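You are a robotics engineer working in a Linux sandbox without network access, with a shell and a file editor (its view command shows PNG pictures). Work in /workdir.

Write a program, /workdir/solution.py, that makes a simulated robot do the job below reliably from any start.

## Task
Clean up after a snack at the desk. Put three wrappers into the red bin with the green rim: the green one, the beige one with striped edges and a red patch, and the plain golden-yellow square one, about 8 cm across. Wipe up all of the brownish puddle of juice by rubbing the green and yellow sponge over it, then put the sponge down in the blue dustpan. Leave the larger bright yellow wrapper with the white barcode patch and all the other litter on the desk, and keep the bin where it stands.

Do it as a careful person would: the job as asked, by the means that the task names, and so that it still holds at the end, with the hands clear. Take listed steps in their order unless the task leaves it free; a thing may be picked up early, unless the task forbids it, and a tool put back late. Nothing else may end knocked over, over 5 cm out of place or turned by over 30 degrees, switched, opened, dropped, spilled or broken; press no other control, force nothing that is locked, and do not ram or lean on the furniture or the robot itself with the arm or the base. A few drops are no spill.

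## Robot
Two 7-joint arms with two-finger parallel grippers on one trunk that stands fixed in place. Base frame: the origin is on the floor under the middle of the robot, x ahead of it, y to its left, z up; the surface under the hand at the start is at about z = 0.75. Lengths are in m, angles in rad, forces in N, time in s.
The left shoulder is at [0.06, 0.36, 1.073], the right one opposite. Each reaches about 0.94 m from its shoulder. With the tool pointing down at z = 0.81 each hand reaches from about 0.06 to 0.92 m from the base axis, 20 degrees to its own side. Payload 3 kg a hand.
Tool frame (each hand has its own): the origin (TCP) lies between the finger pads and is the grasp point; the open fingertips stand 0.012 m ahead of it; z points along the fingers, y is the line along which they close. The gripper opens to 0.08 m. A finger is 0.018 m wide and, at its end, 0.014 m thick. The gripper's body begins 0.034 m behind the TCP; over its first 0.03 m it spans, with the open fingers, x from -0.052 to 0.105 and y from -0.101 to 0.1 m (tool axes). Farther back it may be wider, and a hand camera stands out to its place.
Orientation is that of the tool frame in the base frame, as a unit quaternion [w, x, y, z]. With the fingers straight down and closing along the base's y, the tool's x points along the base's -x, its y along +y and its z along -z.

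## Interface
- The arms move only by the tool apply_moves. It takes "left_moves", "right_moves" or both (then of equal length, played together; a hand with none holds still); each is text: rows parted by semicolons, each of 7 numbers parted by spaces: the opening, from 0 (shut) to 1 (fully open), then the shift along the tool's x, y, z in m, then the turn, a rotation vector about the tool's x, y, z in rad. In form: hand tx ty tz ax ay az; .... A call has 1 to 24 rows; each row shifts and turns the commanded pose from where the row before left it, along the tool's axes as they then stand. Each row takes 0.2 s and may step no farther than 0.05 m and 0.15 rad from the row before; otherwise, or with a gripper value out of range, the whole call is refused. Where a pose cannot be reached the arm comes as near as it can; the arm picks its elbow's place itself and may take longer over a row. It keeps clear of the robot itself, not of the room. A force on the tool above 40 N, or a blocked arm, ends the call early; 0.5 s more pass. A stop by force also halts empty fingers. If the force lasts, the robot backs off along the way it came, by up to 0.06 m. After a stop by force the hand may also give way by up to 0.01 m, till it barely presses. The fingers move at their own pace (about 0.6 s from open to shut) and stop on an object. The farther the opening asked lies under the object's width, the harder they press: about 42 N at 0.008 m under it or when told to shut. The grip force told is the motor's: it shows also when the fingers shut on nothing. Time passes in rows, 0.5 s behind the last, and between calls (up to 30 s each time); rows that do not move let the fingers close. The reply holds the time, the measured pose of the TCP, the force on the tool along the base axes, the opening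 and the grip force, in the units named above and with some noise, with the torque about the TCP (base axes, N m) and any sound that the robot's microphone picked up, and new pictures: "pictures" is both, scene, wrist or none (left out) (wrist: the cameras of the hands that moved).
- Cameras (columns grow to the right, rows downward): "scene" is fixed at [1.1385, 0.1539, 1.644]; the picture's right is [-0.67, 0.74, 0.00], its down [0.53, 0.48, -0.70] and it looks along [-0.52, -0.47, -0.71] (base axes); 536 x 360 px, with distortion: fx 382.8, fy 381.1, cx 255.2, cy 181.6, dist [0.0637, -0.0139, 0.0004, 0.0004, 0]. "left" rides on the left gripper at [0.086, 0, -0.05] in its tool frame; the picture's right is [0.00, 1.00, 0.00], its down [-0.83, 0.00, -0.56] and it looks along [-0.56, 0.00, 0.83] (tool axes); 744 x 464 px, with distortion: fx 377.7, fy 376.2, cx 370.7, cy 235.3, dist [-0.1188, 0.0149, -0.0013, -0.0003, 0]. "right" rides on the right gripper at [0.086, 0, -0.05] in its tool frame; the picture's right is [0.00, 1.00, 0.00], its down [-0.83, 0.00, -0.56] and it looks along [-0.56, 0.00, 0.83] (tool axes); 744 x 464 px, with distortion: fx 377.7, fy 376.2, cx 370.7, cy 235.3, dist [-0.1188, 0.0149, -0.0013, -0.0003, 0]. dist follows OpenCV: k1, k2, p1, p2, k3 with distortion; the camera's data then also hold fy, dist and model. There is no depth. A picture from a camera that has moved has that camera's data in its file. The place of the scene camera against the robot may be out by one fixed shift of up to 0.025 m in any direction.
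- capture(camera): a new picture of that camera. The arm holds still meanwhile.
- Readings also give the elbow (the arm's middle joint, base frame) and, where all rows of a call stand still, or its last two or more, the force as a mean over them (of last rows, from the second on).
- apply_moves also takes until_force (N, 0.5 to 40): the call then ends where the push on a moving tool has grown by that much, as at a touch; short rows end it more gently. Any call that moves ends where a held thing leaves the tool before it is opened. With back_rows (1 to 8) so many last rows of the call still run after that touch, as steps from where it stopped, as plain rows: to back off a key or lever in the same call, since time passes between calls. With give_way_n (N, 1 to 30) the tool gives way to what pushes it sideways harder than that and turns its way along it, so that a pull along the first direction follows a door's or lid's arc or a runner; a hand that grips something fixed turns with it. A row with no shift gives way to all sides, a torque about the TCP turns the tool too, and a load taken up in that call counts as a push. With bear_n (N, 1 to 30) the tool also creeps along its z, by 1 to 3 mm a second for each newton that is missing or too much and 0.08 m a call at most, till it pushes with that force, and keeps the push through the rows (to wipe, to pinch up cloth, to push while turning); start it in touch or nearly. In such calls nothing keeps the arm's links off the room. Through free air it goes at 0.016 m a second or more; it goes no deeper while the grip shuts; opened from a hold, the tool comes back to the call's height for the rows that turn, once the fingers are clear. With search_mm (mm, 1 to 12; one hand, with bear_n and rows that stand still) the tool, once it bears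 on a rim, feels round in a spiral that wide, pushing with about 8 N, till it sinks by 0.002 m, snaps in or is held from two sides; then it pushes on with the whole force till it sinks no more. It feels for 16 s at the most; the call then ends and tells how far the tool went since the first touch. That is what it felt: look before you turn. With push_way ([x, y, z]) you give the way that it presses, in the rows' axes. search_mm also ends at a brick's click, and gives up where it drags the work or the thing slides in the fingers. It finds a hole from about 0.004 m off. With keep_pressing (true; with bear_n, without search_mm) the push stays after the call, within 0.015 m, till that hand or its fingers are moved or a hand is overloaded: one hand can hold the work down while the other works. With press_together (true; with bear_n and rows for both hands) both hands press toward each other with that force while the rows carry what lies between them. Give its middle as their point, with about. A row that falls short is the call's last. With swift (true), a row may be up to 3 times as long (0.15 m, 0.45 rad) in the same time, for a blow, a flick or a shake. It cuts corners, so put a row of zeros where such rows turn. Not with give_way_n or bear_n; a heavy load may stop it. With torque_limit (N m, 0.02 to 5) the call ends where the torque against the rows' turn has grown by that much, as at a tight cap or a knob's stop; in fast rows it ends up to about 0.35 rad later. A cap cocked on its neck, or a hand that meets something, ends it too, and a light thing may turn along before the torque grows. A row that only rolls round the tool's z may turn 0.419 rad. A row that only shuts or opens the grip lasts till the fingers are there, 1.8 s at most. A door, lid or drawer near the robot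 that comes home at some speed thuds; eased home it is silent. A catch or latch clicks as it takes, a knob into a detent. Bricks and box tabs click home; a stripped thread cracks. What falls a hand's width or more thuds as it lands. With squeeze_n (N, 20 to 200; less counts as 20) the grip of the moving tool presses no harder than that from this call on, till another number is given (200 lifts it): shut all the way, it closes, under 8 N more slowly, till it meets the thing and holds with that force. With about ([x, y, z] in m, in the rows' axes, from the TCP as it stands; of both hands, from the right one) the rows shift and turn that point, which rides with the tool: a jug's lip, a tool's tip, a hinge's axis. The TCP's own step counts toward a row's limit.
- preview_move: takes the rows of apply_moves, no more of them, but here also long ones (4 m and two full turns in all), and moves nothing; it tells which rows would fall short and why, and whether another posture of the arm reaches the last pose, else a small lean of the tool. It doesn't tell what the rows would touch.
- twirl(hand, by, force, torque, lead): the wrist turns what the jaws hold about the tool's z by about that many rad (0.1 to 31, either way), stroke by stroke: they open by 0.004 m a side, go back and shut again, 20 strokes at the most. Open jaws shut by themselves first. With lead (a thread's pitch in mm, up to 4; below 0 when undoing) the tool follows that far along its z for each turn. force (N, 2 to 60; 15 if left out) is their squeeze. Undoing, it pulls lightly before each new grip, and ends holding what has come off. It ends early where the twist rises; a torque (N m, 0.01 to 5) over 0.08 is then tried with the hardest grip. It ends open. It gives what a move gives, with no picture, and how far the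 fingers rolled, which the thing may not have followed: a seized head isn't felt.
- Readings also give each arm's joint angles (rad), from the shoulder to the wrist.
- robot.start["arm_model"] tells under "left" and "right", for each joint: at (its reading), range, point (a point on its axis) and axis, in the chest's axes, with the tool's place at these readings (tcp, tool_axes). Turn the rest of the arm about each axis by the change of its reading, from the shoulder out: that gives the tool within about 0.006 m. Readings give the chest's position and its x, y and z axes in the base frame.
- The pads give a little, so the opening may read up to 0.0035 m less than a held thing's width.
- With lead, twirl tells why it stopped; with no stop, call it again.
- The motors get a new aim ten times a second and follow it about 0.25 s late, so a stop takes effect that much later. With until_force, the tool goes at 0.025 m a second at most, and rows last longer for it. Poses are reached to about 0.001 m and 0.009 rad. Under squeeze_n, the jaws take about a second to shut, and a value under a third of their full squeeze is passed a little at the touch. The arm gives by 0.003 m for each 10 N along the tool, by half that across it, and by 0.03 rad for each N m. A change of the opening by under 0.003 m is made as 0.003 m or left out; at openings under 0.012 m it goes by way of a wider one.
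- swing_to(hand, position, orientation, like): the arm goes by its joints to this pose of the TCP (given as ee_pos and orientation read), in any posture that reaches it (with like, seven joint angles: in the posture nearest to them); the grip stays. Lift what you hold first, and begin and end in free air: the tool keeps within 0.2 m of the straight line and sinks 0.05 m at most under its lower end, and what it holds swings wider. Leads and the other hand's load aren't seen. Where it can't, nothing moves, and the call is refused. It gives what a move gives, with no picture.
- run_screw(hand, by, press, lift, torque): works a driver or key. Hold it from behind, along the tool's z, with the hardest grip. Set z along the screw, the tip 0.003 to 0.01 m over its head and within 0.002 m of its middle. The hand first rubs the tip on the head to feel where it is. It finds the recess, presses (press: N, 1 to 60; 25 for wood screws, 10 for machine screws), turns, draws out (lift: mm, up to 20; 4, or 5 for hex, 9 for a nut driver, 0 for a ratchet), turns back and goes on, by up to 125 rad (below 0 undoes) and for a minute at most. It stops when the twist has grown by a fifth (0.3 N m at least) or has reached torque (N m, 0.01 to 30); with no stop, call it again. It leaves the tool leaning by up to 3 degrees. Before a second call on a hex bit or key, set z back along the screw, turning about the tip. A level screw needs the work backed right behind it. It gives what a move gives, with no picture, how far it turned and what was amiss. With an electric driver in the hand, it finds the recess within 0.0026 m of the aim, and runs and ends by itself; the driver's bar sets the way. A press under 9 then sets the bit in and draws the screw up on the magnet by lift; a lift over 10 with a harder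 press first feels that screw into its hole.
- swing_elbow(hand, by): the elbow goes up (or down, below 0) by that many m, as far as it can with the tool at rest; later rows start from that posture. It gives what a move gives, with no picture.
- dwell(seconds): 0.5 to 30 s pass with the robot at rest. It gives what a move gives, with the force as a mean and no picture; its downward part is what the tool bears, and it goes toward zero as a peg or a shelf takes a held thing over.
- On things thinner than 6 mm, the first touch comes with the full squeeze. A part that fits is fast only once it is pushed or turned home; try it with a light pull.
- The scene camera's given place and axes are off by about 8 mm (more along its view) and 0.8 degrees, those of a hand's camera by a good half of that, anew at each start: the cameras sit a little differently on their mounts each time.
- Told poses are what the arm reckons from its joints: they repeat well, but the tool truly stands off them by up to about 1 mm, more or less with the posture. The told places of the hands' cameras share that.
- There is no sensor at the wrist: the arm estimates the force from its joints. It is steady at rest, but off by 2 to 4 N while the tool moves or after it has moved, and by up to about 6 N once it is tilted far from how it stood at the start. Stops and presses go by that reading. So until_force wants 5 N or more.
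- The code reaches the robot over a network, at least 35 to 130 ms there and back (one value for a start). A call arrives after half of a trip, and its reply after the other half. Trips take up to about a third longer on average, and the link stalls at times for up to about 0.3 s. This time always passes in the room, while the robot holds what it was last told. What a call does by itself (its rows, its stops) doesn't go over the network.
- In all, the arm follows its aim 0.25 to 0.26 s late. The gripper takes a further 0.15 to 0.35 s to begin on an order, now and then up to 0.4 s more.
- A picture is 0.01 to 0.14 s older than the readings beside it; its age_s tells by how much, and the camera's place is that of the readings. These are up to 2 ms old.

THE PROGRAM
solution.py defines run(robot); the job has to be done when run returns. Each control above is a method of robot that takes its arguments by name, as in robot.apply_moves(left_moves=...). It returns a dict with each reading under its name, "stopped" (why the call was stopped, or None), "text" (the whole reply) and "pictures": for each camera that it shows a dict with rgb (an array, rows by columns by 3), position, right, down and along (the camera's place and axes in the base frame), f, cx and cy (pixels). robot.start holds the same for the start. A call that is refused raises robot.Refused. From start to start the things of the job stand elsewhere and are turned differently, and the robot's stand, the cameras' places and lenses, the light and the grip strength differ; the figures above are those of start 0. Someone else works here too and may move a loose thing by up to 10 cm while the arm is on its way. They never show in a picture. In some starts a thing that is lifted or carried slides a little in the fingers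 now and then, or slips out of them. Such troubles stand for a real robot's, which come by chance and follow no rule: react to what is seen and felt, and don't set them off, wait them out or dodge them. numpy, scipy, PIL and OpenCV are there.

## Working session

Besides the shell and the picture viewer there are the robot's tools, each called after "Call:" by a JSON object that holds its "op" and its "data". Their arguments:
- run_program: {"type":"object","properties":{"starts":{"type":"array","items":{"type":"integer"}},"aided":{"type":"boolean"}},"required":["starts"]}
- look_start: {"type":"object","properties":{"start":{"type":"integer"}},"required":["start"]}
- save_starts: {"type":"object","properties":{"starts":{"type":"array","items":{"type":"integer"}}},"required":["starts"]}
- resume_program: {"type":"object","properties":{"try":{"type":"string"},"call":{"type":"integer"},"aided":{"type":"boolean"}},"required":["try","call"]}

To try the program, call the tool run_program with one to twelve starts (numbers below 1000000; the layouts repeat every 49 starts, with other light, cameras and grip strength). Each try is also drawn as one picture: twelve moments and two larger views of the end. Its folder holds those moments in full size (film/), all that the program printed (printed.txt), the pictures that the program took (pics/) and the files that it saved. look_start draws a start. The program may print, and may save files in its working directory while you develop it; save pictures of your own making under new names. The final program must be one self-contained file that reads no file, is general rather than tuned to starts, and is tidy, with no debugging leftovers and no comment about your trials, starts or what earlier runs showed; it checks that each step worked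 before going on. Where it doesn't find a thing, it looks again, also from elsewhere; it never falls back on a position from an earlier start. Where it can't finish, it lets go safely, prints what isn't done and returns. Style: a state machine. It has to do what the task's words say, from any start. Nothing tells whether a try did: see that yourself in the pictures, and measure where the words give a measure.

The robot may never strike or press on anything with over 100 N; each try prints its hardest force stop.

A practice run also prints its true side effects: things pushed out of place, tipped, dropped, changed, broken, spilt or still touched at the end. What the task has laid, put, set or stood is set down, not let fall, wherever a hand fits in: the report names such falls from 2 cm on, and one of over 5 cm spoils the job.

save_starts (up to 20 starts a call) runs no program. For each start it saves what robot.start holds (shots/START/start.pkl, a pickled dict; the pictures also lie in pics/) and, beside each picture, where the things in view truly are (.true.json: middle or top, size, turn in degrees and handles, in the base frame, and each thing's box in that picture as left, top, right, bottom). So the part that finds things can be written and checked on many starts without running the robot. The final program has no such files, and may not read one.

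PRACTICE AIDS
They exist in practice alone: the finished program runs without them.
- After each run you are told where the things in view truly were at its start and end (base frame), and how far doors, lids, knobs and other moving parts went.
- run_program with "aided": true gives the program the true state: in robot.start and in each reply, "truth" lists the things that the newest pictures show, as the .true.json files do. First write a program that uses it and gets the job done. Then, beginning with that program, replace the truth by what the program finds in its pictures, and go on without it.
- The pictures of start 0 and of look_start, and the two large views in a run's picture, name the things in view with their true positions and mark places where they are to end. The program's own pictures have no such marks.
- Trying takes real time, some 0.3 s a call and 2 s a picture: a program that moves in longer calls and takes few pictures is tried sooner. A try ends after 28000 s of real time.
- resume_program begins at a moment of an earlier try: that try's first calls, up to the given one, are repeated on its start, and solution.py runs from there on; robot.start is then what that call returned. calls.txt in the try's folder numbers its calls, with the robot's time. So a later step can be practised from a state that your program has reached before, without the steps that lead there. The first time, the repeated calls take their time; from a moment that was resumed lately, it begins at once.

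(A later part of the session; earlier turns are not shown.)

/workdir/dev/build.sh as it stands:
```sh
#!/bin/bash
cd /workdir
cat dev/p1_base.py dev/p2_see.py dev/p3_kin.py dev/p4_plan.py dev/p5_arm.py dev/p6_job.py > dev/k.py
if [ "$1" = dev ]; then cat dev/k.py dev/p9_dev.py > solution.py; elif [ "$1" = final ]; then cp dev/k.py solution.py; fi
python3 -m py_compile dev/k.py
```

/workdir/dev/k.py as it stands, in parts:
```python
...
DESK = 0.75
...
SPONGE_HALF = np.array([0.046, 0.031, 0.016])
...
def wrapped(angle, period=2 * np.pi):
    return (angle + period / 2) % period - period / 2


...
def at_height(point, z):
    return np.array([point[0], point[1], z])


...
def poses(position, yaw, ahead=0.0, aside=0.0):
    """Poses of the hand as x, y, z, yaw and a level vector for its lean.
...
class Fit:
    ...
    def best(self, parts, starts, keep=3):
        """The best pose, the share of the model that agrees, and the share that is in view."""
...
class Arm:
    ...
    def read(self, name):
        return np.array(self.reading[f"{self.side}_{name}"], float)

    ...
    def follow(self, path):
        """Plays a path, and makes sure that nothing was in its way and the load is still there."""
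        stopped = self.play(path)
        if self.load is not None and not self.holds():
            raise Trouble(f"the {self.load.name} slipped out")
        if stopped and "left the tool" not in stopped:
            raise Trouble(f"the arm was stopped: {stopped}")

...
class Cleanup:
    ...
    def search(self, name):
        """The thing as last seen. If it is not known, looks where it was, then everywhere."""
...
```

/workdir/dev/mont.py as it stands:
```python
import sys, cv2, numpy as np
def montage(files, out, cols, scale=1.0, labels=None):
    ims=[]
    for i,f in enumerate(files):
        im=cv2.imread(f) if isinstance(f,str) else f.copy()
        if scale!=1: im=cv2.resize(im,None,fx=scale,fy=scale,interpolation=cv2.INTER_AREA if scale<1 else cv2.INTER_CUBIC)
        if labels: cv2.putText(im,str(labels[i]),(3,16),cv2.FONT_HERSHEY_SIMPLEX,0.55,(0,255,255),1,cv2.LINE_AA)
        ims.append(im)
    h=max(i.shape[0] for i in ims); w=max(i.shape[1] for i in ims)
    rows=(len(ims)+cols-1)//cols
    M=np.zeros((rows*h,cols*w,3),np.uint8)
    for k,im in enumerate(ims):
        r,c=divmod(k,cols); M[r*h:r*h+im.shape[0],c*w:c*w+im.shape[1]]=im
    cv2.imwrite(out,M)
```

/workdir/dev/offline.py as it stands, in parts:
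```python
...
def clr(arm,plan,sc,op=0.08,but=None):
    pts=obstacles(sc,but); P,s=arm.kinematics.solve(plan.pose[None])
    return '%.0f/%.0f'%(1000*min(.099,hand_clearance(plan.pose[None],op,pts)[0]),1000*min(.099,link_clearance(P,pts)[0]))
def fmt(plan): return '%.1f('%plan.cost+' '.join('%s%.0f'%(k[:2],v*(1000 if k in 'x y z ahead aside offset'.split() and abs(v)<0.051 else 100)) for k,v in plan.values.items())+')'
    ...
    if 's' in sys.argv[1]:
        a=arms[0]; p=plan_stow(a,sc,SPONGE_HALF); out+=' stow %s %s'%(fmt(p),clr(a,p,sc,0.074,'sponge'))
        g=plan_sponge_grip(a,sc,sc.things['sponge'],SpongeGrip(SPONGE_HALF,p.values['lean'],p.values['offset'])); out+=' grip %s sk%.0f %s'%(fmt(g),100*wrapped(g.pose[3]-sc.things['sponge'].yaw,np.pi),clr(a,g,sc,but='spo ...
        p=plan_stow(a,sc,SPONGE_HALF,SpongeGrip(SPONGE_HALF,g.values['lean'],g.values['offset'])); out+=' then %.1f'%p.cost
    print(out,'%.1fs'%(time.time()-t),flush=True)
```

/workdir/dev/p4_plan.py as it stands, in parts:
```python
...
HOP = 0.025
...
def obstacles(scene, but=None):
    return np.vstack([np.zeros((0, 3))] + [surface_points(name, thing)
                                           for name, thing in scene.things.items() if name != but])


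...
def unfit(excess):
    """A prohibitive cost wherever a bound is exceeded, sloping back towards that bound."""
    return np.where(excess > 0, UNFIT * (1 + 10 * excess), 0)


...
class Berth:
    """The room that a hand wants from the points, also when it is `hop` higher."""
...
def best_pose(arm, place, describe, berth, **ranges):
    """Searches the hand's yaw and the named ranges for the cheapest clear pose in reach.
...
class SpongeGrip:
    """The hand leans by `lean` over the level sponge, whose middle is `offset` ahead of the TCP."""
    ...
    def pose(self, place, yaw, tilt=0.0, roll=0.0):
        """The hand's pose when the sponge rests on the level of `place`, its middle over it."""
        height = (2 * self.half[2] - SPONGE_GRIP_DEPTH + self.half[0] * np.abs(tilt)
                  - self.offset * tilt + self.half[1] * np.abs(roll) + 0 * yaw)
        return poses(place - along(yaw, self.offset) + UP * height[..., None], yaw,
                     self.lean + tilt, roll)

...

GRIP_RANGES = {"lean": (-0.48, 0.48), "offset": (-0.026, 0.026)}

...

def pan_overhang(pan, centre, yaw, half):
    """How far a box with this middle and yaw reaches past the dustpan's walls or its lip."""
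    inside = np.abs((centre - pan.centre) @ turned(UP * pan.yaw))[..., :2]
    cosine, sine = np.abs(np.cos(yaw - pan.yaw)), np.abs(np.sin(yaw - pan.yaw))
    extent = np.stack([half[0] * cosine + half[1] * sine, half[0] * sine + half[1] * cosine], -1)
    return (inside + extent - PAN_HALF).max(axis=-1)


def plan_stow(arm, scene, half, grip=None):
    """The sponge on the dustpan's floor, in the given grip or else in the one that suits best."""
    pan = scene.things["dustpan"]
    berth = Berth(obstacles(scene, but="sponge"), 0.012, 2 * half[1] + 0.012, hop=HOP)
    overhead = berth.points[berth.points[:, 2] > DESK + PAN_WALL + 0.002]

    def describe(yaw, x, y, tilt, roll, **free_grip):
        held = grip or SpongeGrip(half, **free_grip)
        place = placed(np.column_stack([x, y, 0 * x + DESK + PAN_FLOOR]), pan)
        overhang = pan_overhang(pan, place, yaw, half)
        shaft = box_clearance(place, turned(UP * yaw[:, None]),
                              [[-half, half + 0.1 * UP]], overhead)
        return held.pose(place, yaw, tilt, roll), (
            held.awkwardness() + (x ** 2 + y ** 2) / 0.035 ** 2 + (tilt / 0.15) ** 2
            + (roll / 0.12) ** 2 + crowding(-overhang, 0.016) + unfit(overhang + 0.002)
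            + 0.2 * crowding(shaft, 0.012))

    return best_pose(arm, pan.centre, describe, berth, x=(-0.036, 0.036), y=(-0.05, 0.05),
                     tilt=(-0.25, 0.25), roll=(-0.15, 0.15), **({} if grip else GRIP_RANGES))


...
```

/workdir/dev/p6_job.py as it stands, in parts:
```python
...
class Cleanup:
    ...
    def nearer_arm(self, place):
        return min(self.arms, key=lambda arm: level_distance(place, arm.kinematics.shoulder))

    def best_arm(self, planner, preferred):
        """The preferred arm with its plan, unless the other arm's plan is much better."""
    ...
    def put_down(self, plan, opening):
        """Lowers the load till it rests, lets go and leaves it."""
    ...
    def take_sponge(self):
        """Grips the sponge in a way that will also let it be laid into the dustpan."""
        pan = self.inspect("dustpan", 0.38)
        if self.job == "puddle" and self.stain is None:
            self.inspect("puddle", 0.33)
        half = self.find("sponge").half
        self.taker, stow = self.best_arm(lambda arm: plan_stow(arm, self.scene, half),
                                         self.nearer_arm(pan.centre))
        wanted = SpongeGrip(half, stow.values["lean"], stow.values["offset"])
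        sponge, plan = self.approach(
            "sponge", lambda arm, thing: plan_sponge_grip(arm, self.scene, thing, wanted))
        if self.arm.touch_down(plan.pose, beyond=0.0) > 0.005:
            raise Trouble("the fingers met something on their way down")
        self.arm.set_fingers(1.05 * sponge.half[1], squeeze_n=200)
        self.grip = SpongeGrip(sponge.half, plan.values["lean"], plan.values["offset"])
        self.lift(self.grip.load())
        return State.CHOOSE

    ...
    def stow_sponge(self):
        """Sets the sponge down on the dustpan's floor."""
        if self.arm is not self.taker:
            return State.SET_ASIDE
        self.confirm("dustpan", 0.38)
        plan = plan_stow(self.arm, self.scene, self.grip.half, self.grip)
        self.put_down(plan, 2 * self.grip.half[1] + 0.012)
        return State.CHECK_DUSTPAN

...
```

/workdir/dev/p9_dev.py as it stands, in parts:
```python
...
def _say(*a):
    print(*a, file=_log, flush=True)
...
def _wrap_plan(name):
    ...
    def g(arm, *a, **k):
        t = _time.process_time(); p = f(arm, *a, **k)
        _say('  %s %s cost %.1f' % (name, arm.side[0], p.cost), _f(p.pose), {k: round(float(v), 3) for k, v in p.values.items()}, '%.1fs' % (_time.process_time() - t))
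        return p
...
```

```bash
cd /workdir; python3 - <<'E'
def sub(f, a, b):
    s = open(f).read(); assert a in s, (f, a); open(f, 'w').write(s.replace(a, b, 1))
f='dev/p4_plan.py'
s=open(f).read()
a=s.index('GRIP_RANGES = {'); b=s.index('def pan_overhang')
s=s[:a]+'''GRIP_LEANS = np.linspace(-0.48, 0.48, 7)
GRIP_OFFSETS = (-0.026, 0.026)


def plan_sponge_grip(arm, scene, sponge, stows):
    """The fingers across the sponge's width; `stows` tell how each of the leans suits the pan."""
    stow_costs = [min(stow.cost, 20) for stow in stows]
    stow_offsets = [stow.values["offset"] for stow in stows]

    def describe(yaw, lean, offset, roll):
        skew = wrapped(yaw - sponge.yaw, np.pi)
        grip = SpongeGrip(sponge.half, lean, offset)
        position = grip.pose(at_height(sponge.centre, DESK), yaw - skew)[:, :3]
        shift = offset - np.interp(lean, GRIP_LEANS, stow_offsets)
        return poses(position, yaw, lean, roll), (
            np.interp(lean, GRIP_LEANS, stow_costs) - min(stow_costs) + (shift / 0.015) ** 2
            + (skew / 0.2) ** 2 + (roll / 0.15) ** 2 + unfit(np.abs(skew) - 0.36))

    berth = Berth(obstacles(scene, but="sponge"), 0.02, hop=HOP)
    return best_pose(arm, sponge.centre, describe, berth,
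                     lean=GRIP_LEANS[[0, -1]], offset=GRIP_OFFSETS, roll=(-0.25, 0.25))


'''+s[b:]
open(f,'w').write(s)
sub(f,'''def plan_stow(arm, scene, half, grip=None):
    """The sponge on the dustpan's floor, in the given grip or else in the one that suits best."""''','''def plan_stow(arm, scene, half, lean, offsets):
    """The sponge on the dustpan's floor, gripped at this lean and within this range of offsets."""''')
sub(f,'''    def describe(yaw, x, y, tilt, roll, **free_grip):
        held = grip or SpongeGrip(half, **free_grip)
''','''    def describe(yaw, x, y, tilt, roll, offset):
        held = SpongeGrip(half, lean, offset)
''')
sub(f,"**({} if grip else GRIP_RANGES))","offset=offsets)")
f='dev/p6_job.py'
sub(f,'''        self.taker, stow = self.best_arm(lambda arm: plan_stow(arm, self.scene, half),
                                         self.nearer_arm(pan.centre))
        wanted = SpongeGrip(half, stow.values["lean"], stow.values["offset"])
''','''        self.taker = self.nearer_arm(pan.centre)
        stows = [plan_stow(self.taker, self.scene, half, lean, GRIP_OFFSETS) for lean in GRIP_LEANS]
''')
sub(f,"thing, wanted))","thing, stows))")
sub(f,'''        plan = plan_stow(self.arm, self.scene, self.grip.half, self.grip)
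        self.put_down(plan, 2 * self.grip.half[1] + 0.012)
''','''        half, lean, offset = self.grip.half, self.grip.lean, self.grip.offset
        self.put_down(plan_stow(self.arm, self.scene, half, lean, (offset, offset)),
                      2 * half[1] + 0.012)
''')
f='dev/offline.py'
s=open(f).read()
a=s.index("        a=arms[0]; p=plan_stow"); b=s.index("    print(out")
s=s[:a]+'''        a=arms[0]; S=[plan_stow(a,sc,SPONGE_HALF,l,GRIP_OFFSETS) for l in GRIP_LEANS]; out+=' stows '+' '.join('%.0f'%min(99,p.cost) for p in S)
        g=plan_sponge_grip(a,sc,sc.things['sponge'],S); out+=' grip %s sk%.0f %s'%(fmt(g),100*wrapped(g.pose[3]-sc.things['sponge'].yaw,np.pi),clr(a,g,sc,but='sponge'))
        p=plan_stow(a,sc,SPONGE_HALF,g.values['lean'],[g.values['offset']]*2); out+=' then %s %s'%(fmt(p),clr(a,p,sc,0.074,'sponge'))
'''+s[b:]
open(f,'w').write(s)
f='dev/p9_dev.py'
sub(f,"        _say('  %s %s cost","        if not (name == 'plan_stow' and a[3][0] != a[3][1]): _say('  %s %s cost")
E
python3 dev/offline.py s 1 2 6 9 11 20 22 25 27 28 29 31 36 39 40 42 2>&1 | cut -c1-260
```

```text
 1 stows 99 5 2 1 1 2 3 grip 2.5(le20 of10 ro-2) sk23 18/53 then 1.2(x-0 y-16 ti-4 ro-3 of10) 9/12 4.9s
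 2 stows 2 2 1 2 1 1 3 grip 0.4(le16 of9 ro-6) sk0 24/99 then 1.0(x2 y1 ti8 ro4 of9) 11/60 4.3s
 6 stows 5 4 6 99 5 4 4 grip 3.4(le48 of-0 ro-9) sk1 9/31 then 4.7(x-6 y-22 ti16 ro-13 of-0) 9/99 4.4s
 9 stows 2 1 1 0 0 1 2 grip 4.7(le-48 of-9 ro-11) sk18 9/76 then 1.9(x-0 y1 ti-1 ro1 of-9) 14/99 4.0s
11 stows 2 1 1 1 0 1 3 grip 1.5(le-32 of-4 ro-5) sk10 25/78 then 1.3(x-2 y-4 ti8 ro-4 of-4) 11/30 4.9s
20 stows 8 99 99 99 5 6 5 grip 0.1(le16 of13 ro3) sk0 53/99 then 4.8(x3 y-23 ti20 ro-4 of13) 6/21 5.0s
22 stows 3 2 2 4 2 2 3 grip 0.1(le16 of10 ro1) sk-1 48/99 then 2.2(x-0 y18 ti11 ro5 of10) 8/86 4.4s
25 stows 6 8 3 1 1 2 3 grip 2.8(le37 of14 ro-5) sk-15 21/99 then 2.6(x8 y4 ti-14 ro-1 of14) 10/42 5.0s
27 stows 99 99 5 3 2 3 4 grip 0.3(le16 of10 ro0) sk1 56/99 then 2.2(x8 y6 ti5 ro3 of10) 9/30 4.7s
28 stows 99 9 99 6 5 4 4 grip 0.7(le32 of18 ro-9) sk-1 22/99 then 3.9(x8 y8 ti-8 ro5 of18) 6/5 4.9s
29 stows 3 2 2 2 1 2 3 grip 1.9(le32 of17 ro-1) sk18 24/73 then 1.8(x2 y1 ti-7 ro3 of17) 10/26 4.5s
31 stows 2 1 0 0 0 1 1 grip 2.7(le46 of5 ro1) sk-15 16/99 then 1.4(x0 y-2 ti-0 ro-0 of5) 15/38 4.0s
36 stows 2 1 0 0 0 1 2 grip 2.1(le-46 of-4 ro-6) sk8 20/82 then 1.5(x0 y1 ti-0 ro-1 of-4) 18/99 3.5s
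39 stows 2 1 1 0 0 1 3 grip 2.5(le1 of3 ro-18) sk-0 15/99 then 0.2(x4 y0 ti3 ro1 of3) 13/40 4.1s
40 stows 8 99 99 5 3 3 3 grip 0.1(le32 of8 ro-1) sk1 38/99 then 2.5(x5 y-7 ti-4 ro-4 of8) 9/9 4.2s
42 stows 5 5 5 4 3 2 4 grip 0.0(le32 of14 ro1) sk-0 38/99 then 2.6(x8 y-7 ti-11 ro3 of14) 8/8 4.3s
```

```bash
cd /workdir; dev/build.sh dev; cat > dev/brief.sh <<'E'
#!/bin/bash
# usage: brief.sh 019
for s in /workdir/runs/$1_*; do echo "== $(basename $s) L$(( ${s##*start} % 49 )) $(tail -1 $s/printed.txt)"; python3 - $s/log.txt <<'P'
import sys,re
L=open(sys.argv[1]).read().split('\n')
for i,l in enumerate(L):
    if l.startswith('!!'): print('  ',i+1,l[:150])
    elif 'TRUTH' in l and 'ring' not in l:
        v=[float(x) for x in re.findall(r'-?\d+\.\d+',l)]
        d=((v[0]-v[3])**2+(v[1]-v[4])**2)**.5
        if (d>0.025 and v[2]<0.87) or ('wrapper' not in l and 'sponge' not in l) or 'wafer' in l: print('  ',i+1,l.strip()[:110])
    elif 'passed its' in l or 'left the tool' in l or 'thud' in l and 'n2' not in l: print('  ',i+1,re.sub(r' q \[.*?\]','',l.strip())[:170])
    else:
        m=re.search(r'clr (-?\d+)/(-?\d+)/',l)
        if m and min(int(m[1]),int(m[2]))<0: print('  ',i+1,re.sub(r' q \[.*?\]','',l.strip())[:130])
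P
done
E
chmod +x dev/brief.sh
```

```text
(no output)
```

Call:
{"op": "run_program", "data": {"starts": [1471,1476,1479,1484,1490,1491,1492,1497,1498,1512,1477,1515], "aided": true}}

```text
start 1471: the program ran to its end; ended at 498 s after 237 calls; force stops 0; side effects: none; picture: runs/019_start1471/film.png
truly, at the start (base frame, m): toffee wrapper middle [0.271, -0.08, 0.757], turned 16.0 degrees; red bin middle [0.68, -0.25, 0.849], turned -90.0 degrees; pea snack wrapper middle [0.482, -0.065, 0.755], turned 86.0 degrees; cake wrapper middle [0.659, 0.016, 0.754], turned 88.0 degrees; sponge middle [0.509, -0.197, 0.766]; desk dustpan middle [0.84, -0.544, 0.778], turned -113.0 degrees; green bin ring middle [0.68, -0.25, 0.938], turned -90.0 degrees
truly, at the end (base frame, m): toffee wrapper middle [0.877, -0.418, 0.783]; red bin middle [0.68, -0.25, 0.849], turned -90.0 degrees; pea snack wrapper middle [0.543, -0.026, 0.755]; cake wrapper middle [0.431, -0.012, 0.756]; sponge middle [0.842, -0.484, 0.769], turned -161.0 degrees; desk dustpan middle [0.841, -0.543, 0.778], turned -114.0 degrees; green bin ring middle [0.68, -0.25, 0.938], turned -90.0 degrees
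DISCARD_WRAPPER: the bin cannot be seen past the green wrapper
DISCARD_WRAPPER: the bin cannot be seen past the green wrapper
DISCARD_WRAPPER: the bin cannot be seen past the green wrapper
DISCARD_WRAPPER: the bin cannot be seen past the beige wrapper
DISCARD_WRAPPER: the bin cannot be seen past the beige wrapper
DISCARD_WRAPPER: the bin cannot be seen past the beige wrapper
DISCARD_WRAPPER: the bin cannot be seen past the golden wrapper
DISCARD_WRAPPER: the bin cannot be seen past the golden wrapper
DISCARD_WRAPPER: the bin cannot be seen past the golden wrapper
Not done: the green wrapper is not in the bin.
Not done: the beige wrapper is not in the bin.
Not done: the golden wrapper is not in the bin.
t=498 calls=237 cpu=63

start 1476: the program ran to its end; ended at 242 s after 105 calls; force stops 0; side effects: none; picture: runs/019_start1476/film.png
truly, at the start (base frame, m): toffee wrapper middle [0.632, 0.319, 0.757], turned -129.0 degrees; red bin middle [0.93, 0.05, 0.849], turned -90.0 degrees; pea snack wrapper middle [0.757, 0.3, 0.755], turned 36.0 degrees; cake wrapper middle [0.916, 0.251, 0.754], turned -158.0 degrees; sponge middle [0.724, 0.124, 0.766]; desk dustpan middle [0.956, -0.268, 0.778], turned -89.0 degrees
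truly, at the end (base frame, m): toffee wrapper middle [0.922, 0.039, 0.774]; red bin middle [0.93, 0.05, 0.849], turned -90.0 degrees; pea snack wrapper middle [0.915, 0.087, 0.763]; cake wrapper middle [0.93, 0.04, 0.761]; sponge middle [0.936, -0.21, 0.769], turned 0.0 degrees; desk dustpan middle [0.956, -0.268, 0.778], turned -89.0 degrees
SURVEY: the bin is nowhere to be seen
t=242 calls=105 cpu=29

start 1479: the program ran to its end; ended at 551 s after 260 calls; force stops 0; side effects: sponge tipped; picture: runs/019_start1479/film.png
truly, at the start (base frame, m): toffee wrapper middle [0.348, -0.041, 0.757], turned 160.0 degrees; red bin middle [0.78, -0.25, 0.849], turned -90.0 degrees; pea snack wrapper middle [0.461, 0.022, 0.755], turned 69.0 degrees; cake wrapper middle [0.82, -0.023, 0.754], turned 101.0 degrees; sponge middle [0.61, -0.203, 0.766]; desk dustpan middle [0.858, -0.535, 0.778], turned 75.0 degrees; green bin ring middle [0.78, -0.25, 0.938], turned -90.0 degrees; wafer wrapper middle [0.52, -0.393, 0.756], turned -39.0 degrees
truly, at the end (base frame, m): toffee wrapper middle [0.62, -0.057, 0.761]; red bin middle [0.78, -0.25, 0.849], turned -90.0 degrees; pea snack wrapper middle [0.587, -0.038, 0.755]; cake wrapper middle [0.477, -0.092, 0.756]; sponge middle [0.829, -0.571, 0.785], turned 166.0 degrees; desk dustpan middle [0.858, -0.535, 0.778], turned 75.0 degrees
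DISCARD_WRAPPER: the bin cannot be seen past the green wrapper
DISCARD_WRAPPER: the bin cannot be seen past the green wrapper
DISCARD_WRAPPER: the bin cannot be seen past the green wrapper
DISCARD_WRAPPER: the bin cannot be seen past the beige wrapper
DISCARD_WRAPPER: the bin cannot be seen past the beige wrapper
DISCARD_WRAPPER: the bin cannot be seen past the beige wrapper
DISCARD_WRAPPER: the bin cannot be seen past the golden wrapper
DISCARD_WRAPPER: the bin cannot be seen past the golden wrapper
DISCARD_WRAPPER: the bin cannot be seen past the golden wrapper
CHECK_PUDDLE: some juice is left
WIPE: the sponge slipped out
Not done: the green wrapper is not in the bin.
Not done: the beige wrapper is not in the bin.
Not done: the golden wrapper is not in the bin.
t=551 calls=260 cpu=71

start 1484: the program ran to its end; ended at 375 s after 189 calls; force stops 1, the hardest at 40 N; side effects: none; picture: runs/019_start1484/film.png
truly, at the start (base frame, m): toffee wrapper middle [0.333, -0.065, 0.757], turned 117.0 degrees; red bin middle [0.746, -0.298, 0.849], turned -91.0 degrees; pea snack wrapper middle [0.53, -0.07, 0.755], turned -107.0 degrees; cake wrapper middle [0.827, -0.096, 0.754], turned -59.0 degrees; sponge middle [0.511, -0.27, 0.766]; desk dustpan middle [0.793, -0.589, 0.778], turned 111.0 degrees
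truly, at the end (base frame, m): toffee wrapper middle [0.489, -0.089, 0.759]; red bin middle [0.746, -0.298, 0.849], turned -91.0 degrees; pea snack wrapper middle [0.603, -0.073, 0.755]; cake wrapper middle [0.745, -0.306, 0.76]; sponge middle [0.812, -0.64, 0.769]; desk dustpan middle [0.793, -0.589, 0.778], turned 111.0 degrees
DISCARD_WRAPPER: the bin cannot be seen past the green wrapper
DISCARD_WRAPPER: the bin cannot be seen past the green wrapper
DISCARD_WRAPPER: the bin cannot be seen past the green wrapper
DISCARD_WRAPPER: the bin cannot be seen past the golden wrapper
DISCARD_WRAPPER: the bin cannot be seen past the golden wrapper
DISCARD_WRAPPER: the bin cannot be seen past the golden wrapper
Not done: the green wrapper is not in the bin.
Not done: the golden wrapper is not in the bin.
t=375 calls=189 cpu=52

start 1490: the program ran to its end; ended at 385 s after 189 calls; force stops 0; side effects: none; picture: runs/019_start1490/film.png
truly, at the start (base frame, m): toffee wrapper middle [0.296, -0.034, 0.757], turned -114.0 degrees; red bin middle [0.747, -0.279, 0.849], turned 175.0 degrees; pea snack wrapper middle [0.502, -0.017, 0.755], turned 13.0 degrees; cake wrapper middle [0.832, -0.044, 0.754], turned -121.0 degrees; sponge middle [0.525, -0.227, 0.766]; desk dustpan middle [0.879, -0.613, 0.778], turned -149.0 degrees; green bin ring middle [0.747, -0.279, 0.938], turned 175.0 degrees
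truly, at the end (base frame, m): toffee wrapper middle [0.46, -0.064, 0.76]; red bin middle [0.747, -0.279, 0.849], turned 175.0 degrees; pea snack wrapper middle [0.563, -0.063, 0.755]; cake wrapper middle [0.748, -0.285, 0.759]; sponge middle [0.911, -0.572, 0.769], turned 9.0 degrees; desk dustpan middle [0.879, -0.613, 0.778], turned -149.0 degrees
DISCARD_WRAPPER: the bin cannot be seen past the green wrapper
DISCARD_WRAPPER: the bin cannot be seen past the green wrapper
DISCARD_WRAPPER: the bin cannot be seen past the green wrapper
DISCARD_WRAPPER: the bin cannot be seen past the golden wrapper
DISCARD_WRAPPER: the bin cannot be seen past the golden wrapper
DISCARD_WRAPPER: the bin cannot be seen past the golden wrapper
Not done: the green wrapper is not in the bin.
Not done: the golden wrapper is not in the bin.
t=385 calls=189 cpu=52

start 1491: the program ran to its end; ended at 375 s after 178 calls; force stops 1, the hardest at 40 N; side effects: none; picture: runs/019_start1491/film.png
truly, at the start (base frame, m): toffee wrapper middle [0.43, 0.026, 0.757], turned 64.0 degrees; red bin middle [0.83, -0.262, 0.849], turned 86.0 degrees; pea snack wrapper middle [0.596, -0.05, 0.755], turned -132.0 degrees; cake wrapper middle [0.881, -0.072, 0.754], turned 180.0 degrees; sponge middle [0.598, -0.208, 0.766]; desk dustpan middle [0.851, -0.56, 0.778], turned 25.0 degrees; wafer wrapper middle [0.52, -0.393, 0.756], turned -39.0 degrees; green bin ring middle [0.83, -0.262, 0.938], turned 86.0 degrees
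truly, at the end (base frame, m): toffee wrapper middle [0.486, -0.061, 0.757]; red bin middle [0.83, -0.262, 0.849], turned 86.0 degrees; pea snack wrapper middle [0.575, -0.012, 0.755]; cake wrapper middle [0.823, -0.261, 0.76]; sponge middle [0.798, -0.58, 0.769], turned 17.0 degrees; desk dustpan middle [0.851, -0.56, 0.778], turned 25.0 degrees
DISCARD_WRAPPER: the bin cannot be seen past the green wrapper
DISCARD_WRAPPER: the bin cannot be seen past the green wrapper
DISCARD_WRAPPER: the bin cannot be seen past the green wrapper
DISCARD_WRAPPER: the bin cannot be seen past the golden wrapper
DISCARD_WRAPPER: the bin cannot be seen past the golden wrapper
DISCARD_WRAPPER: the bin cannot be seen past the golden wrapper
Not done: the green wrapper is not in the bin.
Not done: the golden wrapper is not in the bin.
t=375 calls=178 cpu=48

start 1492: the program ran to its end; ended at 294 s after 141 calls; force stops 0; side effects: none; picture: runs/019_start1492/film.png
truly, at the start (base frame, m): toffee wrapper middle [0.474, -0.094, 0.757], turned 77.0 degrees; red bin middle [0.786, -0.235, 0.849], turned -113.0 degrees; pea snack wrapper middle [0.731, -0.012, 0.755], turned -40.0 degrees; cake wrapper middle [0.858, 0.014, 0.754], turned -101.0 degrees; sponge middle [0.57, -0.216, 0.766]; desk dustpan middle [0.876, -0.561, 0.778], turned 110.0 degrees
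truly, at the end (base frame, m): toffee wrapper middle [0.588, -0.048, 0.758]; red bin middle [0.786, -0.235, 0.849], turned -113.0 degrees; pea snack wrapper middle [0.795, -0.241, 0.759]; cake wrapper middle [0.778, -0.227, 0.763]; sponge middle [0.875, -0.617, 0.769], turned 146.0 degrees; desk dustpan middle [0.876, -0.561, 0.778], turned 110.0 degrees
DISCARD_WRAPPER: the bin cannot be seen past the golden wrapper
DISCARD_WRAPPER: the bin cannot be seen past the golden wrapper
DISCARD_WRAPPER: the bin cannot be seen past the golden wrapper
Not done: the golden wrapper is not in the bin.
t=294 calls=141 cpu=40

start 1497: the program ran to its end; ended at 507 s after 249 calls; force stops 1, the hardest at 40 N; side effects: none; picture: runs/019_start1497/film.png
truly, at the start (base frame, m): toffee wrapper middle [0.329, -0.043, 0.757], turned -180.0 degrees; red bin middle [0.728, -0.273, 0.849], turned 82.0 degrees; pea snack wrapper middle [0.462, -0.008, 0.755], turned -170.0 degrees; cake wrapper middle [0.744, -0.05, 0.754], turned -148.0 degrees; sponge middle [0.46, -0.146, 0.766]; desk dustpan middle [0.824, -0.54, 0.778], turned 167.0 degrees; green bin ring middle [0.728, -0.273, 0.938], turned 82.0 degrees
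truly, at the end (base frame, m): toffee wrapper middle [0.302, 0.0, 0.758]; red bin middle [0.728, -0.273, 0.849], turned 82.0 degrees; pea snack wrapper middle [0.595, -0.046, 0.756]; cake wrapper middle [0.477, -0.008, 0.755]; sponge middle [0.853, -0.553, 0.769], turned -11.0 degrees; desk dustpan middle [0.818, -0.538, 0.778], turned 167.0 degrees
DISCARD_WRAPPER: the bin cannot be seen past the green wrapper
DISCARD_WRAPPER: the bin cannot be seen past the green wrapper
DISCARD_WRAPPER: the bin cannot be seen past the green wrapper
DISCARD_WRAPPER: the bin cannot be seen past the beige wrapper
DISCARD_WRAPPER: the bin cannot be seen past the beige wrapper
DISCARD_WRAPPER: the bin cannot be seen past the beige wrapper
DISCARD_WRAPPER: the bin cannot be seen past the golden wrapper
DISCARD_WRAPPER: the bin cannot be seen past the golden wrapper
DISCARD_WRAPPER: the bin cannot be seen past the golden wrapper
Not done: the green wrapper is not in the bin.
Not done: the beige wrapper is not in the bin.
Not done: the golden wrapper is not in the bin.
t=506 calls=249 cpu=68

start 1498: the program ran to its end; ended at 465 s after 226 calls; force stops 0; side effects: none; picture: runs/019_start1498/film.png
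truly, at the start (base frame, m): toffee wrapper middle [0.329, -0.035, 0.757], turned 33.0 degrees; red bin middle [0.785, -0.234, 0.849], turned -86.0 degrees; pea snack wrapper middle [0.517, -0.045, 0.755], turned -138.0 degrees; cake wrapper middle [0.775, -0.002, 0.754], turned 54.0 degrees; sponge middle [0.569, -0.174, 0.766]; desk dustpan middle [0.867, -0.466, 0.778], turned 178.0 degrees; green bin ring middle [0.785, -0.234, 0.938], turned -86.0 degrees; wafer wrapper middle [0.47, -0.393, 0.756], turned -39.0 degrees
truly, at the end (base frame, m): red bin middle [0.785, -0.234, 0.849], turned -86.0 degrees; pea snack wrapper middle [0.61, -0.061, 0.757]; cake wrapper middle [0.601, -0.028, 0.761]; sponge middle [0.908, -0.471, 0.769], turned 16.0 degrees; desk dustpan middle [0.867, -0.466, 0.778], turned 178.0 degrees
DISCARD_WRAPPER: the bin cannot be seen past the green wrapper
DISCARD_WRAPPER: the bin cannot be seen past the green wrapper
DISCARD_WRAPPER: the bin cannot be seen past the green wrapper
DISCARD_WRAPPER: the bin cannot be seen past the beige wrapper
DISCARD_WRAPPER: the bin cannot be seen past the beige wrapper
DISCARD_WRAPPER: the bin cannot be seen past the beige wrapper
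DISCARD_WRAPPER: the bin cannot be seen past the golden wrapper
DISCARD_WRAPPER: the golden wrapper slipped out
Not done: the green wrapper is not in the bin.
Not done: the beige wrapper is not in the bin.
t=465 calls=226 cpu=62

start 1512: the program ran to its end; ended at 408 s after 201 calls; force stops 1, the hardest at 40 N; side effects: none; picture: runs/019_start1512/film.png
truly, at the start (base frame, m): toffee wrapper middle [0.338, -0.03, 0.757], turned 118.0 degrees; red bin middle [0.76, -0.28, 0.849], turned 88.0 degrees; pea snack wrapper middle [0.662, 0.014, 0.755], turned -174.0 degrees; cake wrapper middle [0.811, 0.013, 0.754], turned -45.0 degrees; sponge middle [0.565, -0.143, 0.766]; desk dustpan middle [0.851, -0.532, 0.778], turned -162.0 degrees
truly, at the end (base frame, m): toffee wrapper middle [0.563, -0.012, 0.761]; red bin middle [0.76, -0.28, 0.849], turned 88.0 degrees; pea snack wrapper middle [0.557, 0.035, 0.76]; cake wrapper middle [0.765, -0.278, 0.759]; sponge middle [0.892, -0.519, 0.769], turned -162.0 degrees; desk dustpan middle [0.851, -0.532, 0.778], turned -162.0 degrees
DISCARD_WRAPPER: the bin cannot be seen past the green wrapper
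PINCH_WRAPPER: the green wrapper does not stay in sight
PINCH_WRAPPER: the green wrapper does not stay in sight
DISCARD_WRAPPER: the bin cannot be seen past the green wrapper
DISCARD_WRAPPER: the bin cannot be seen past the golden wrapper
DISCARD_WRAPPER: the bin cannot be seen past the golden wrapper
DISCARD_WRAPPER: the bin cannot be seen past the golden wrapper
Not done: the green wrapper is not in the bin.
Not done: the golden wrapper is not in the bin.
t=408 calls=201 cpu=57

start 1477: the program ran to its end; ended at 466 s after 231 calls; force stops 0; side effects: none; picture: runs/019_start1477/film.png
truly, at the start (base frame, m): toffee wrapper middle [0.442, -0.029, 0.757], turned -27.0 degrees; red bin middle [0.697, -0.287, 0.849], turned 95.0 degrees; pea snack wrapper middle [0.562, -0.062, 0.755], turned -154.0 degrees; cake wrapper middle [0.768, 0.012, 0.754], turned 41.0 degrees; sponge middle [0.469, -0.199, 0.766]; desk dustpan middle [0.73, -0.617, 0.778], turned -149.0 degrees; green bin ring middle [0.697, -0.287, 0.938], turned 95.0 degrees; wafer wrapper middle [0.42, -0.393, 0.756], turned -39.0 degrees
truly, at the end (base frame, m): toffee wrapper middle [0.423, -0.032, 0.759]; red bin middle [0.697, -0.287, 0.849], turned 95.0 degrees; pea snack wrapper middle [0.62, -0.049, 0.755]; cake wrapper middle [0.534, 0.018, 0.755]; sponge middle [0.775, -0.583, 0.769], turned 24.0 degrees; desk dustpan middle [0.73, -0.617, 0.778], turned -149.0 degrees; green bin ring middle [0.697, -0.287, 0.938], turned 95.0 degrees; wafer wrapper middle [0.42, -0.393, 0.756], turned -39.0 degrees
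DISCARD_WRAPPER: the bin cannot be seen past the green wrapper
DISCARD_WRAPPER: the bin cannot be seen past the green wrapper
DISCARD_WRAPPER: the bin cannot be seen past the green wrapper
DISCARD_WRAPPER: the bin cannot be seen past the beige wrapper
DISCARD_WRAPPER: the bin cannot be seen past the beige wrapper
DISCARD_WRAPPER: the bin cannot be seen past the beige wrapper
DISCARD_WRAPPER: the bin cannot be seen past the golden wrapper
DISCARD_WRAPPER: the bin cannot be seen past the golden wrapper
DISCARD_WRAPPER: the bin cannot be seen past the golden wrapper
Not done: the green wrapper is not in the bin.
Not done: the beige wrapper is not in the bin.
Not done: the golden wrapper is not in the bin.
t=466 calls=231 cpu=61

start 1515: the program ran to its end; ended at 472 s after 234 calls; force stops 0; side effects: none; picture: runs/019_start1515/film.png
truly, at the start (base frame, m): toffee wrapper middle [0.405, -0.061, 0.757], turned 19.0 degrees; red bin middle [0.68, -0.25, 0.849], turned -90.0 degrees; pea snack wrapper middle [0.552, -0.065, 0.755], turned 37.0 degrees; cake wrapper middle [0.747, -0.003, 0.754], turned -166.0 degrees; sponge middle [0.501, -0.196, 0.766]; desk dustpan middle [0.719, -0.608, 0.778], turned 178.0 degrees; green bin ring middle [0.68, -0.25, 0.938], turned -90.0 degrees; wafer wrapper middle [0.42, -0.393, 0.756], turned -39.0 degrees
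truly, at the end (base frame, m): toffee wrapper middle [0.408, -0.047, 0.759]; red bin middle [0.68, -0.25, 0.849], turned -90.0 degrees; pea snack wrapper middle [0.674, -0.247, 0.76]; cake wrapper middle [0.551, -0.018, 0.755]; sponge middle [0.769, -0.606, 0.769], turned -5.0 degrees; desk dustpan middle [0.719, -0.608, 0.778], turned 178.0 degrees; green bin ring middle [0.68, -0.25, 0.938], turned -90.0 degrees; wafer wrapper middle [0.42, -0.393, 0.756], turned -39.0 degrees
DISCARD_WRAPPER: the bin cannot be seen past the green wrapper
DISCARD_WRAPPER: the bin cannot be seen past the green wrapper
DISCARD_WRAPPER: the bin cannot be seen past the beige wrapper
DISCARD_WRAPPER: the bin cannot be seen past the beige wrapper
DISCARD_WRAPPER: the bin cannot be seen past the beige wrapper
DISCARD_WRAPPER: the bin cannot be seen past the golden wrapper
DISCARD_WRAPPER: the bin cannot be seen past the golden wrapper
DISCARD_WRAPPER: the bin cannot be seen past the golden wrapper
Not done: the beige wrapper is not in the bin.
Not done: the golden wrapper is not in the bin.
t=472 calls=234 cpu=63
```

```bash
cd /workdir; cat > dev/looks.py <<'E'
"""LOOK lines of a run with their picture files and state."""
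import glob,re
def looks(run):
    L=open(run+'/log.txt').read().split('\n'); out=[]; state=''
    fs=sorted(f for f in glob.glob(run+'/pics/*.png') if not f.split('/')[-1].startswith('000'))
    k=0; last=''
    for i,l in enumerate(L):
        if re.match('[A-Z]',l): state=l
        if l.startswith('   #'): last=l
        if l.startswith('  LOOK') and not l.startswith('  LOOK #0 '):
            out.append(dict(file=fs[k],state=state,line=l,n=i+1,move=last)); k+=1
    return out
E
cat > /tmp/m.py <<'E'
import sys; sys.path.insert(0,'/workdir/dev')
from mont import montage; from looks import looks
f=[]
for r in ('1471','1484','1498','1476'):
    L=[l for l in looks('runs/019_start'+r) if l['state'].startswith('DISCARD')]
    for w in ('green','beige','golden'):
        c=[l for l in L if w in l['state']]
        if c: f.append(c[0]['file'])
montage(f,'/workdir/view/w.png',3,0.55,None)
E
python3 /tmp/m.py; dev/brief.sh 019 | grep -v "cannot be seen past" | cut -c1-170
```

```text
== 019_start1471 L1 t=498 calls=237 cpu=63
   382 #214 t436.8 r n7 [0.506 -0.183 0.776 -1.159 0.149 -0.304] F [-0 -0 1] w0.0795 g0 clr -7/70/69 {'until_force': 5}
   403 TRUTH toffee wrapper [0.355 -0.103 0.762] -> [0.430 -0.109 0.791]
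   409 TRUTH toffee wrapper [0.430 -0.109 0.791] -> [0.552 -0.351 0.884]
   421 TRUTH toffee wrapper [0.840 -0.438 0.818] -> [0.875 -0.421 0.765]
== 019_start1476 L6 t=242 calls=105 cpu=29
   24 !! TROUBLE survey Trouble('the bin is nowhere to be seen')
   146 #84 t186.5 r n7 [0.725 0.109 0.776 1.891 -0.119 0.424] F [-1 -2 -2] w0.0800 g0 clr -5/26/26 {'until_force': 5}
== 019_start1477 L7 t=466 calls=231 cpu=61
   216 TRUTH pea snack wrapper [0.618 -0.046 0.755] -> [0.593 -0.022 0.755]
   375 #209 t412.2 r n7 [0.466 -0.195 0.776 0.297 -0.002 0.002] F [2 -2 1] w0.0796 g0 clr -7/93/92 {'until_force': 5}
== 019_start1479 L9 t=551 calls=260 cpu=71
   317 TRUTH pea snack wrapper [0.549 -0.021 0.753] -> [0.533 0.008 0.754]
   336 TRUTH pea snack wrapper [0.534 0.008 0.753] -> [0.552 -0.017 0.754]
   342 TRUTH pea snack wrapper [0.553 -0.018 0.767] -> [0.664 -0.078 0.958]
   390 #212 t431.5 r n7 [0.617 -0.197 0.782 1.632 0.086 -0.469] F [-1 -0 2] w0.0800 g0 clr -9/69/70 {'until_force': 5} stopped in row 6: 
   392 #213 t433.0 r n4 [0.617 -0.199 0.776 1.629 0.094 -0.466] F [-2 -1 4] w0.0800 g0 clr -8/68/68 {'until_force': 5}
   394 #214 t435.2 r n2 [0.618 -0.199 0.776 1.633 0.093 -0.470] F [-2 -1 3] w0.0343 g6 clr -0/66/68 {'squeeze_n': 200} stopped in row 2: the held thing left the tool
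   396 #216 t437.6 r n2 [0.618 -0.200 0.800 1.633 0.095 -0.469] F [-1 -2 -2] w0.0352 g4 clr 6/72/73  stopped in row 2: the held thing left the tool
   410 !! TROUBLE check_puddle Trouble('some juice is left')
   417 !! TROUBLE wipe Trouble('the sponge slipped out')
   439 #239 t498.0 r n7 [0.418 -0.241 0.806 0.389 -0.001 -0.004] F [-0 -1 1] w0.0800 g0 clr -6/99/99 {'until_force': 5}
   441 #240 t500.5 r n2 [0.418 -0.240 0.806 0.384 0.001 -0.004] F [0 -1 1] w0.0180 g8 clr -6/99/99 {'squeeze_n': 200}
== 019_start1484 L14 t=375 calls=189 cpu=52
   171 #98 t185.6 r n2 [0.333 -0.065 0.762 0.368 -0.002 -0.000] F [-2 -0 3] w0.0221 g0 clr 46/99/99 {'bear_n': 4, 'squeeze_n': 20} stopped in row 1: passed its limit at 4
   296 #167 t319.2 r n7 [0.507 -0.264 0.776 -1.333 0.004 -0.014] F [0 1 1] w0.0800 g0 clr -6/99/99 {'until_force': 5}
== 019_start1490 L20 t=385 calls=189 cpu=52
   294 #167 t328.5 r n7 [0.518 -0.228 0.776 0.296 0.164 0.067] F [-0 -1 1] w0.0801 g0 clr -5/99/99 {'until_force': 5}
== 019_start1491 L21 t=375 calls=178 cpu=48
   100 #54 t108.5 r n2 [0.517 -0.047 0.765 1.078 0.007 0.016] F [-0 0 0] w0.0019 g32 clr 48/99/99 {'bear_n': 4, 'squeeze_n': 20} stopped in row 1: passed its limit at 40 
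   286 #157 t321.0 r n7 [0.600 -0.209 0.777 0.336 0.010 0.004] F [0 -0 0] w0.0801 g0 clr -7/70/70 {'until_force': 5}
== 019_start1492 L22 t=294 calls=141 cpu=40
   208 #119 t237.7 r n8 [0.559 -0.226 0.776 0.677 0.138 0.095] F [-0 0 -0] w0.0796 g0 clr -5/99/99 {'until_force': 5}
== 019_start1497 L27 t=506 calls=249 cpu=68
   24 #12 t21.2 r n2 [0.452 -0.012 0.762 0.587 0.003 0.003] F [-2 0 2] w0.0464 g0 clr 28/99/99 {'bear_n': 4, 'squeeze_n': 20} stopped in row 1: passed its limit at 40 N
   391 #225 t441.0 r n7 [0.473 -0.167 0.776 2.081 -0.083 0.144] F [-1 2 1] w0.0800 g0 clr -6/76/76 {'until_force': 5}
   418 TRUTH desk dustpan [0.824 -0.540 0.778] -> [0.818 -0.538 0.778]
== 019_start1498 L28 t=465 calls=226 cpu=62
   162 TRUTH pea snack wrapper [0.600 -0.028 0.753] -> [0.626 -0.039 0.753]
   189 TRUTH pea snack wrapper [0.615 -0.022 0.769] -> [0.701 -0.015 0.964]
   232 TRUTH pea snack wrapper [0.446 -0.124 0.754] -> [0.427 -0.104 0.757]
   239 TRUTH pea snack wrapper [0.426 -0.103 0.773] -> [0.595 -0.157 0.972]
   331 !! TROUBLE discard_wrapper Trouble('the golden wrapper slipped out')
   384 #204 t408.6 r n7 [0.568 -0.187 0.776 1.437 0.130 0.162] F [0 0 0] w0.0798 g0 clr -6/99/99 {'until_force': 5}
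== 019_start1512 L42 t=408 calls=201 cpu=57
   77 !! TROUBLE pinch_wrapper Trouble('the green wrapper does not stay in sight')
   114 !! TROUBLE pinch_wrapper Trouble('the green wrapper does not stay in sight')
   204 #111 t207.6 r n2 [0.339 -0.029 0.762 0.269 -0.004 -0.003] F [-1 1 -1] w0.0399 g0 clr 46/99/99 {'bear_n': 4, 'squeeze_n': 20} stopped in row 1: passed its limit at 
   251 TRUTH pea snack wrapper [0.441 -0.114 0.784] -> [0.486 -0.157 0.983]
   274 TRUTH toffee wrapper [0.412 -0.130 0.794] -> [0.417 -0.157 0.763]
   300 TRUTH pea snack wrapper [0.440 -0.128 0.773] -> [0.488 -0.168 0.971]
   345 #178 t345.6 r n7 [0.542 -0.135 0.776 -0.324 0.312 -0.084] F [-0 -0 -1] w0.0802 g0 clr -5/99/99 {'until_force': 5}
== 019_start1515 L45 t=472 calls=234 cpu=63
   368 #210 t411.4 r n8 [0.500 -0.191 0.776 0.271 0.076 0.008] F [-0 -2 -0] w0.0796 g0 clr -6/39/39 {'until_force': 5}
   370 #211 t413.5 r n2 [0.500 -0.192 0.776 0.271 0.075 0.012] F [-0 -2 2] w0.0333 g9 clr 0/39/39 {'squeeze_n': 200} stopped in row 2: the held thing left the tool
```

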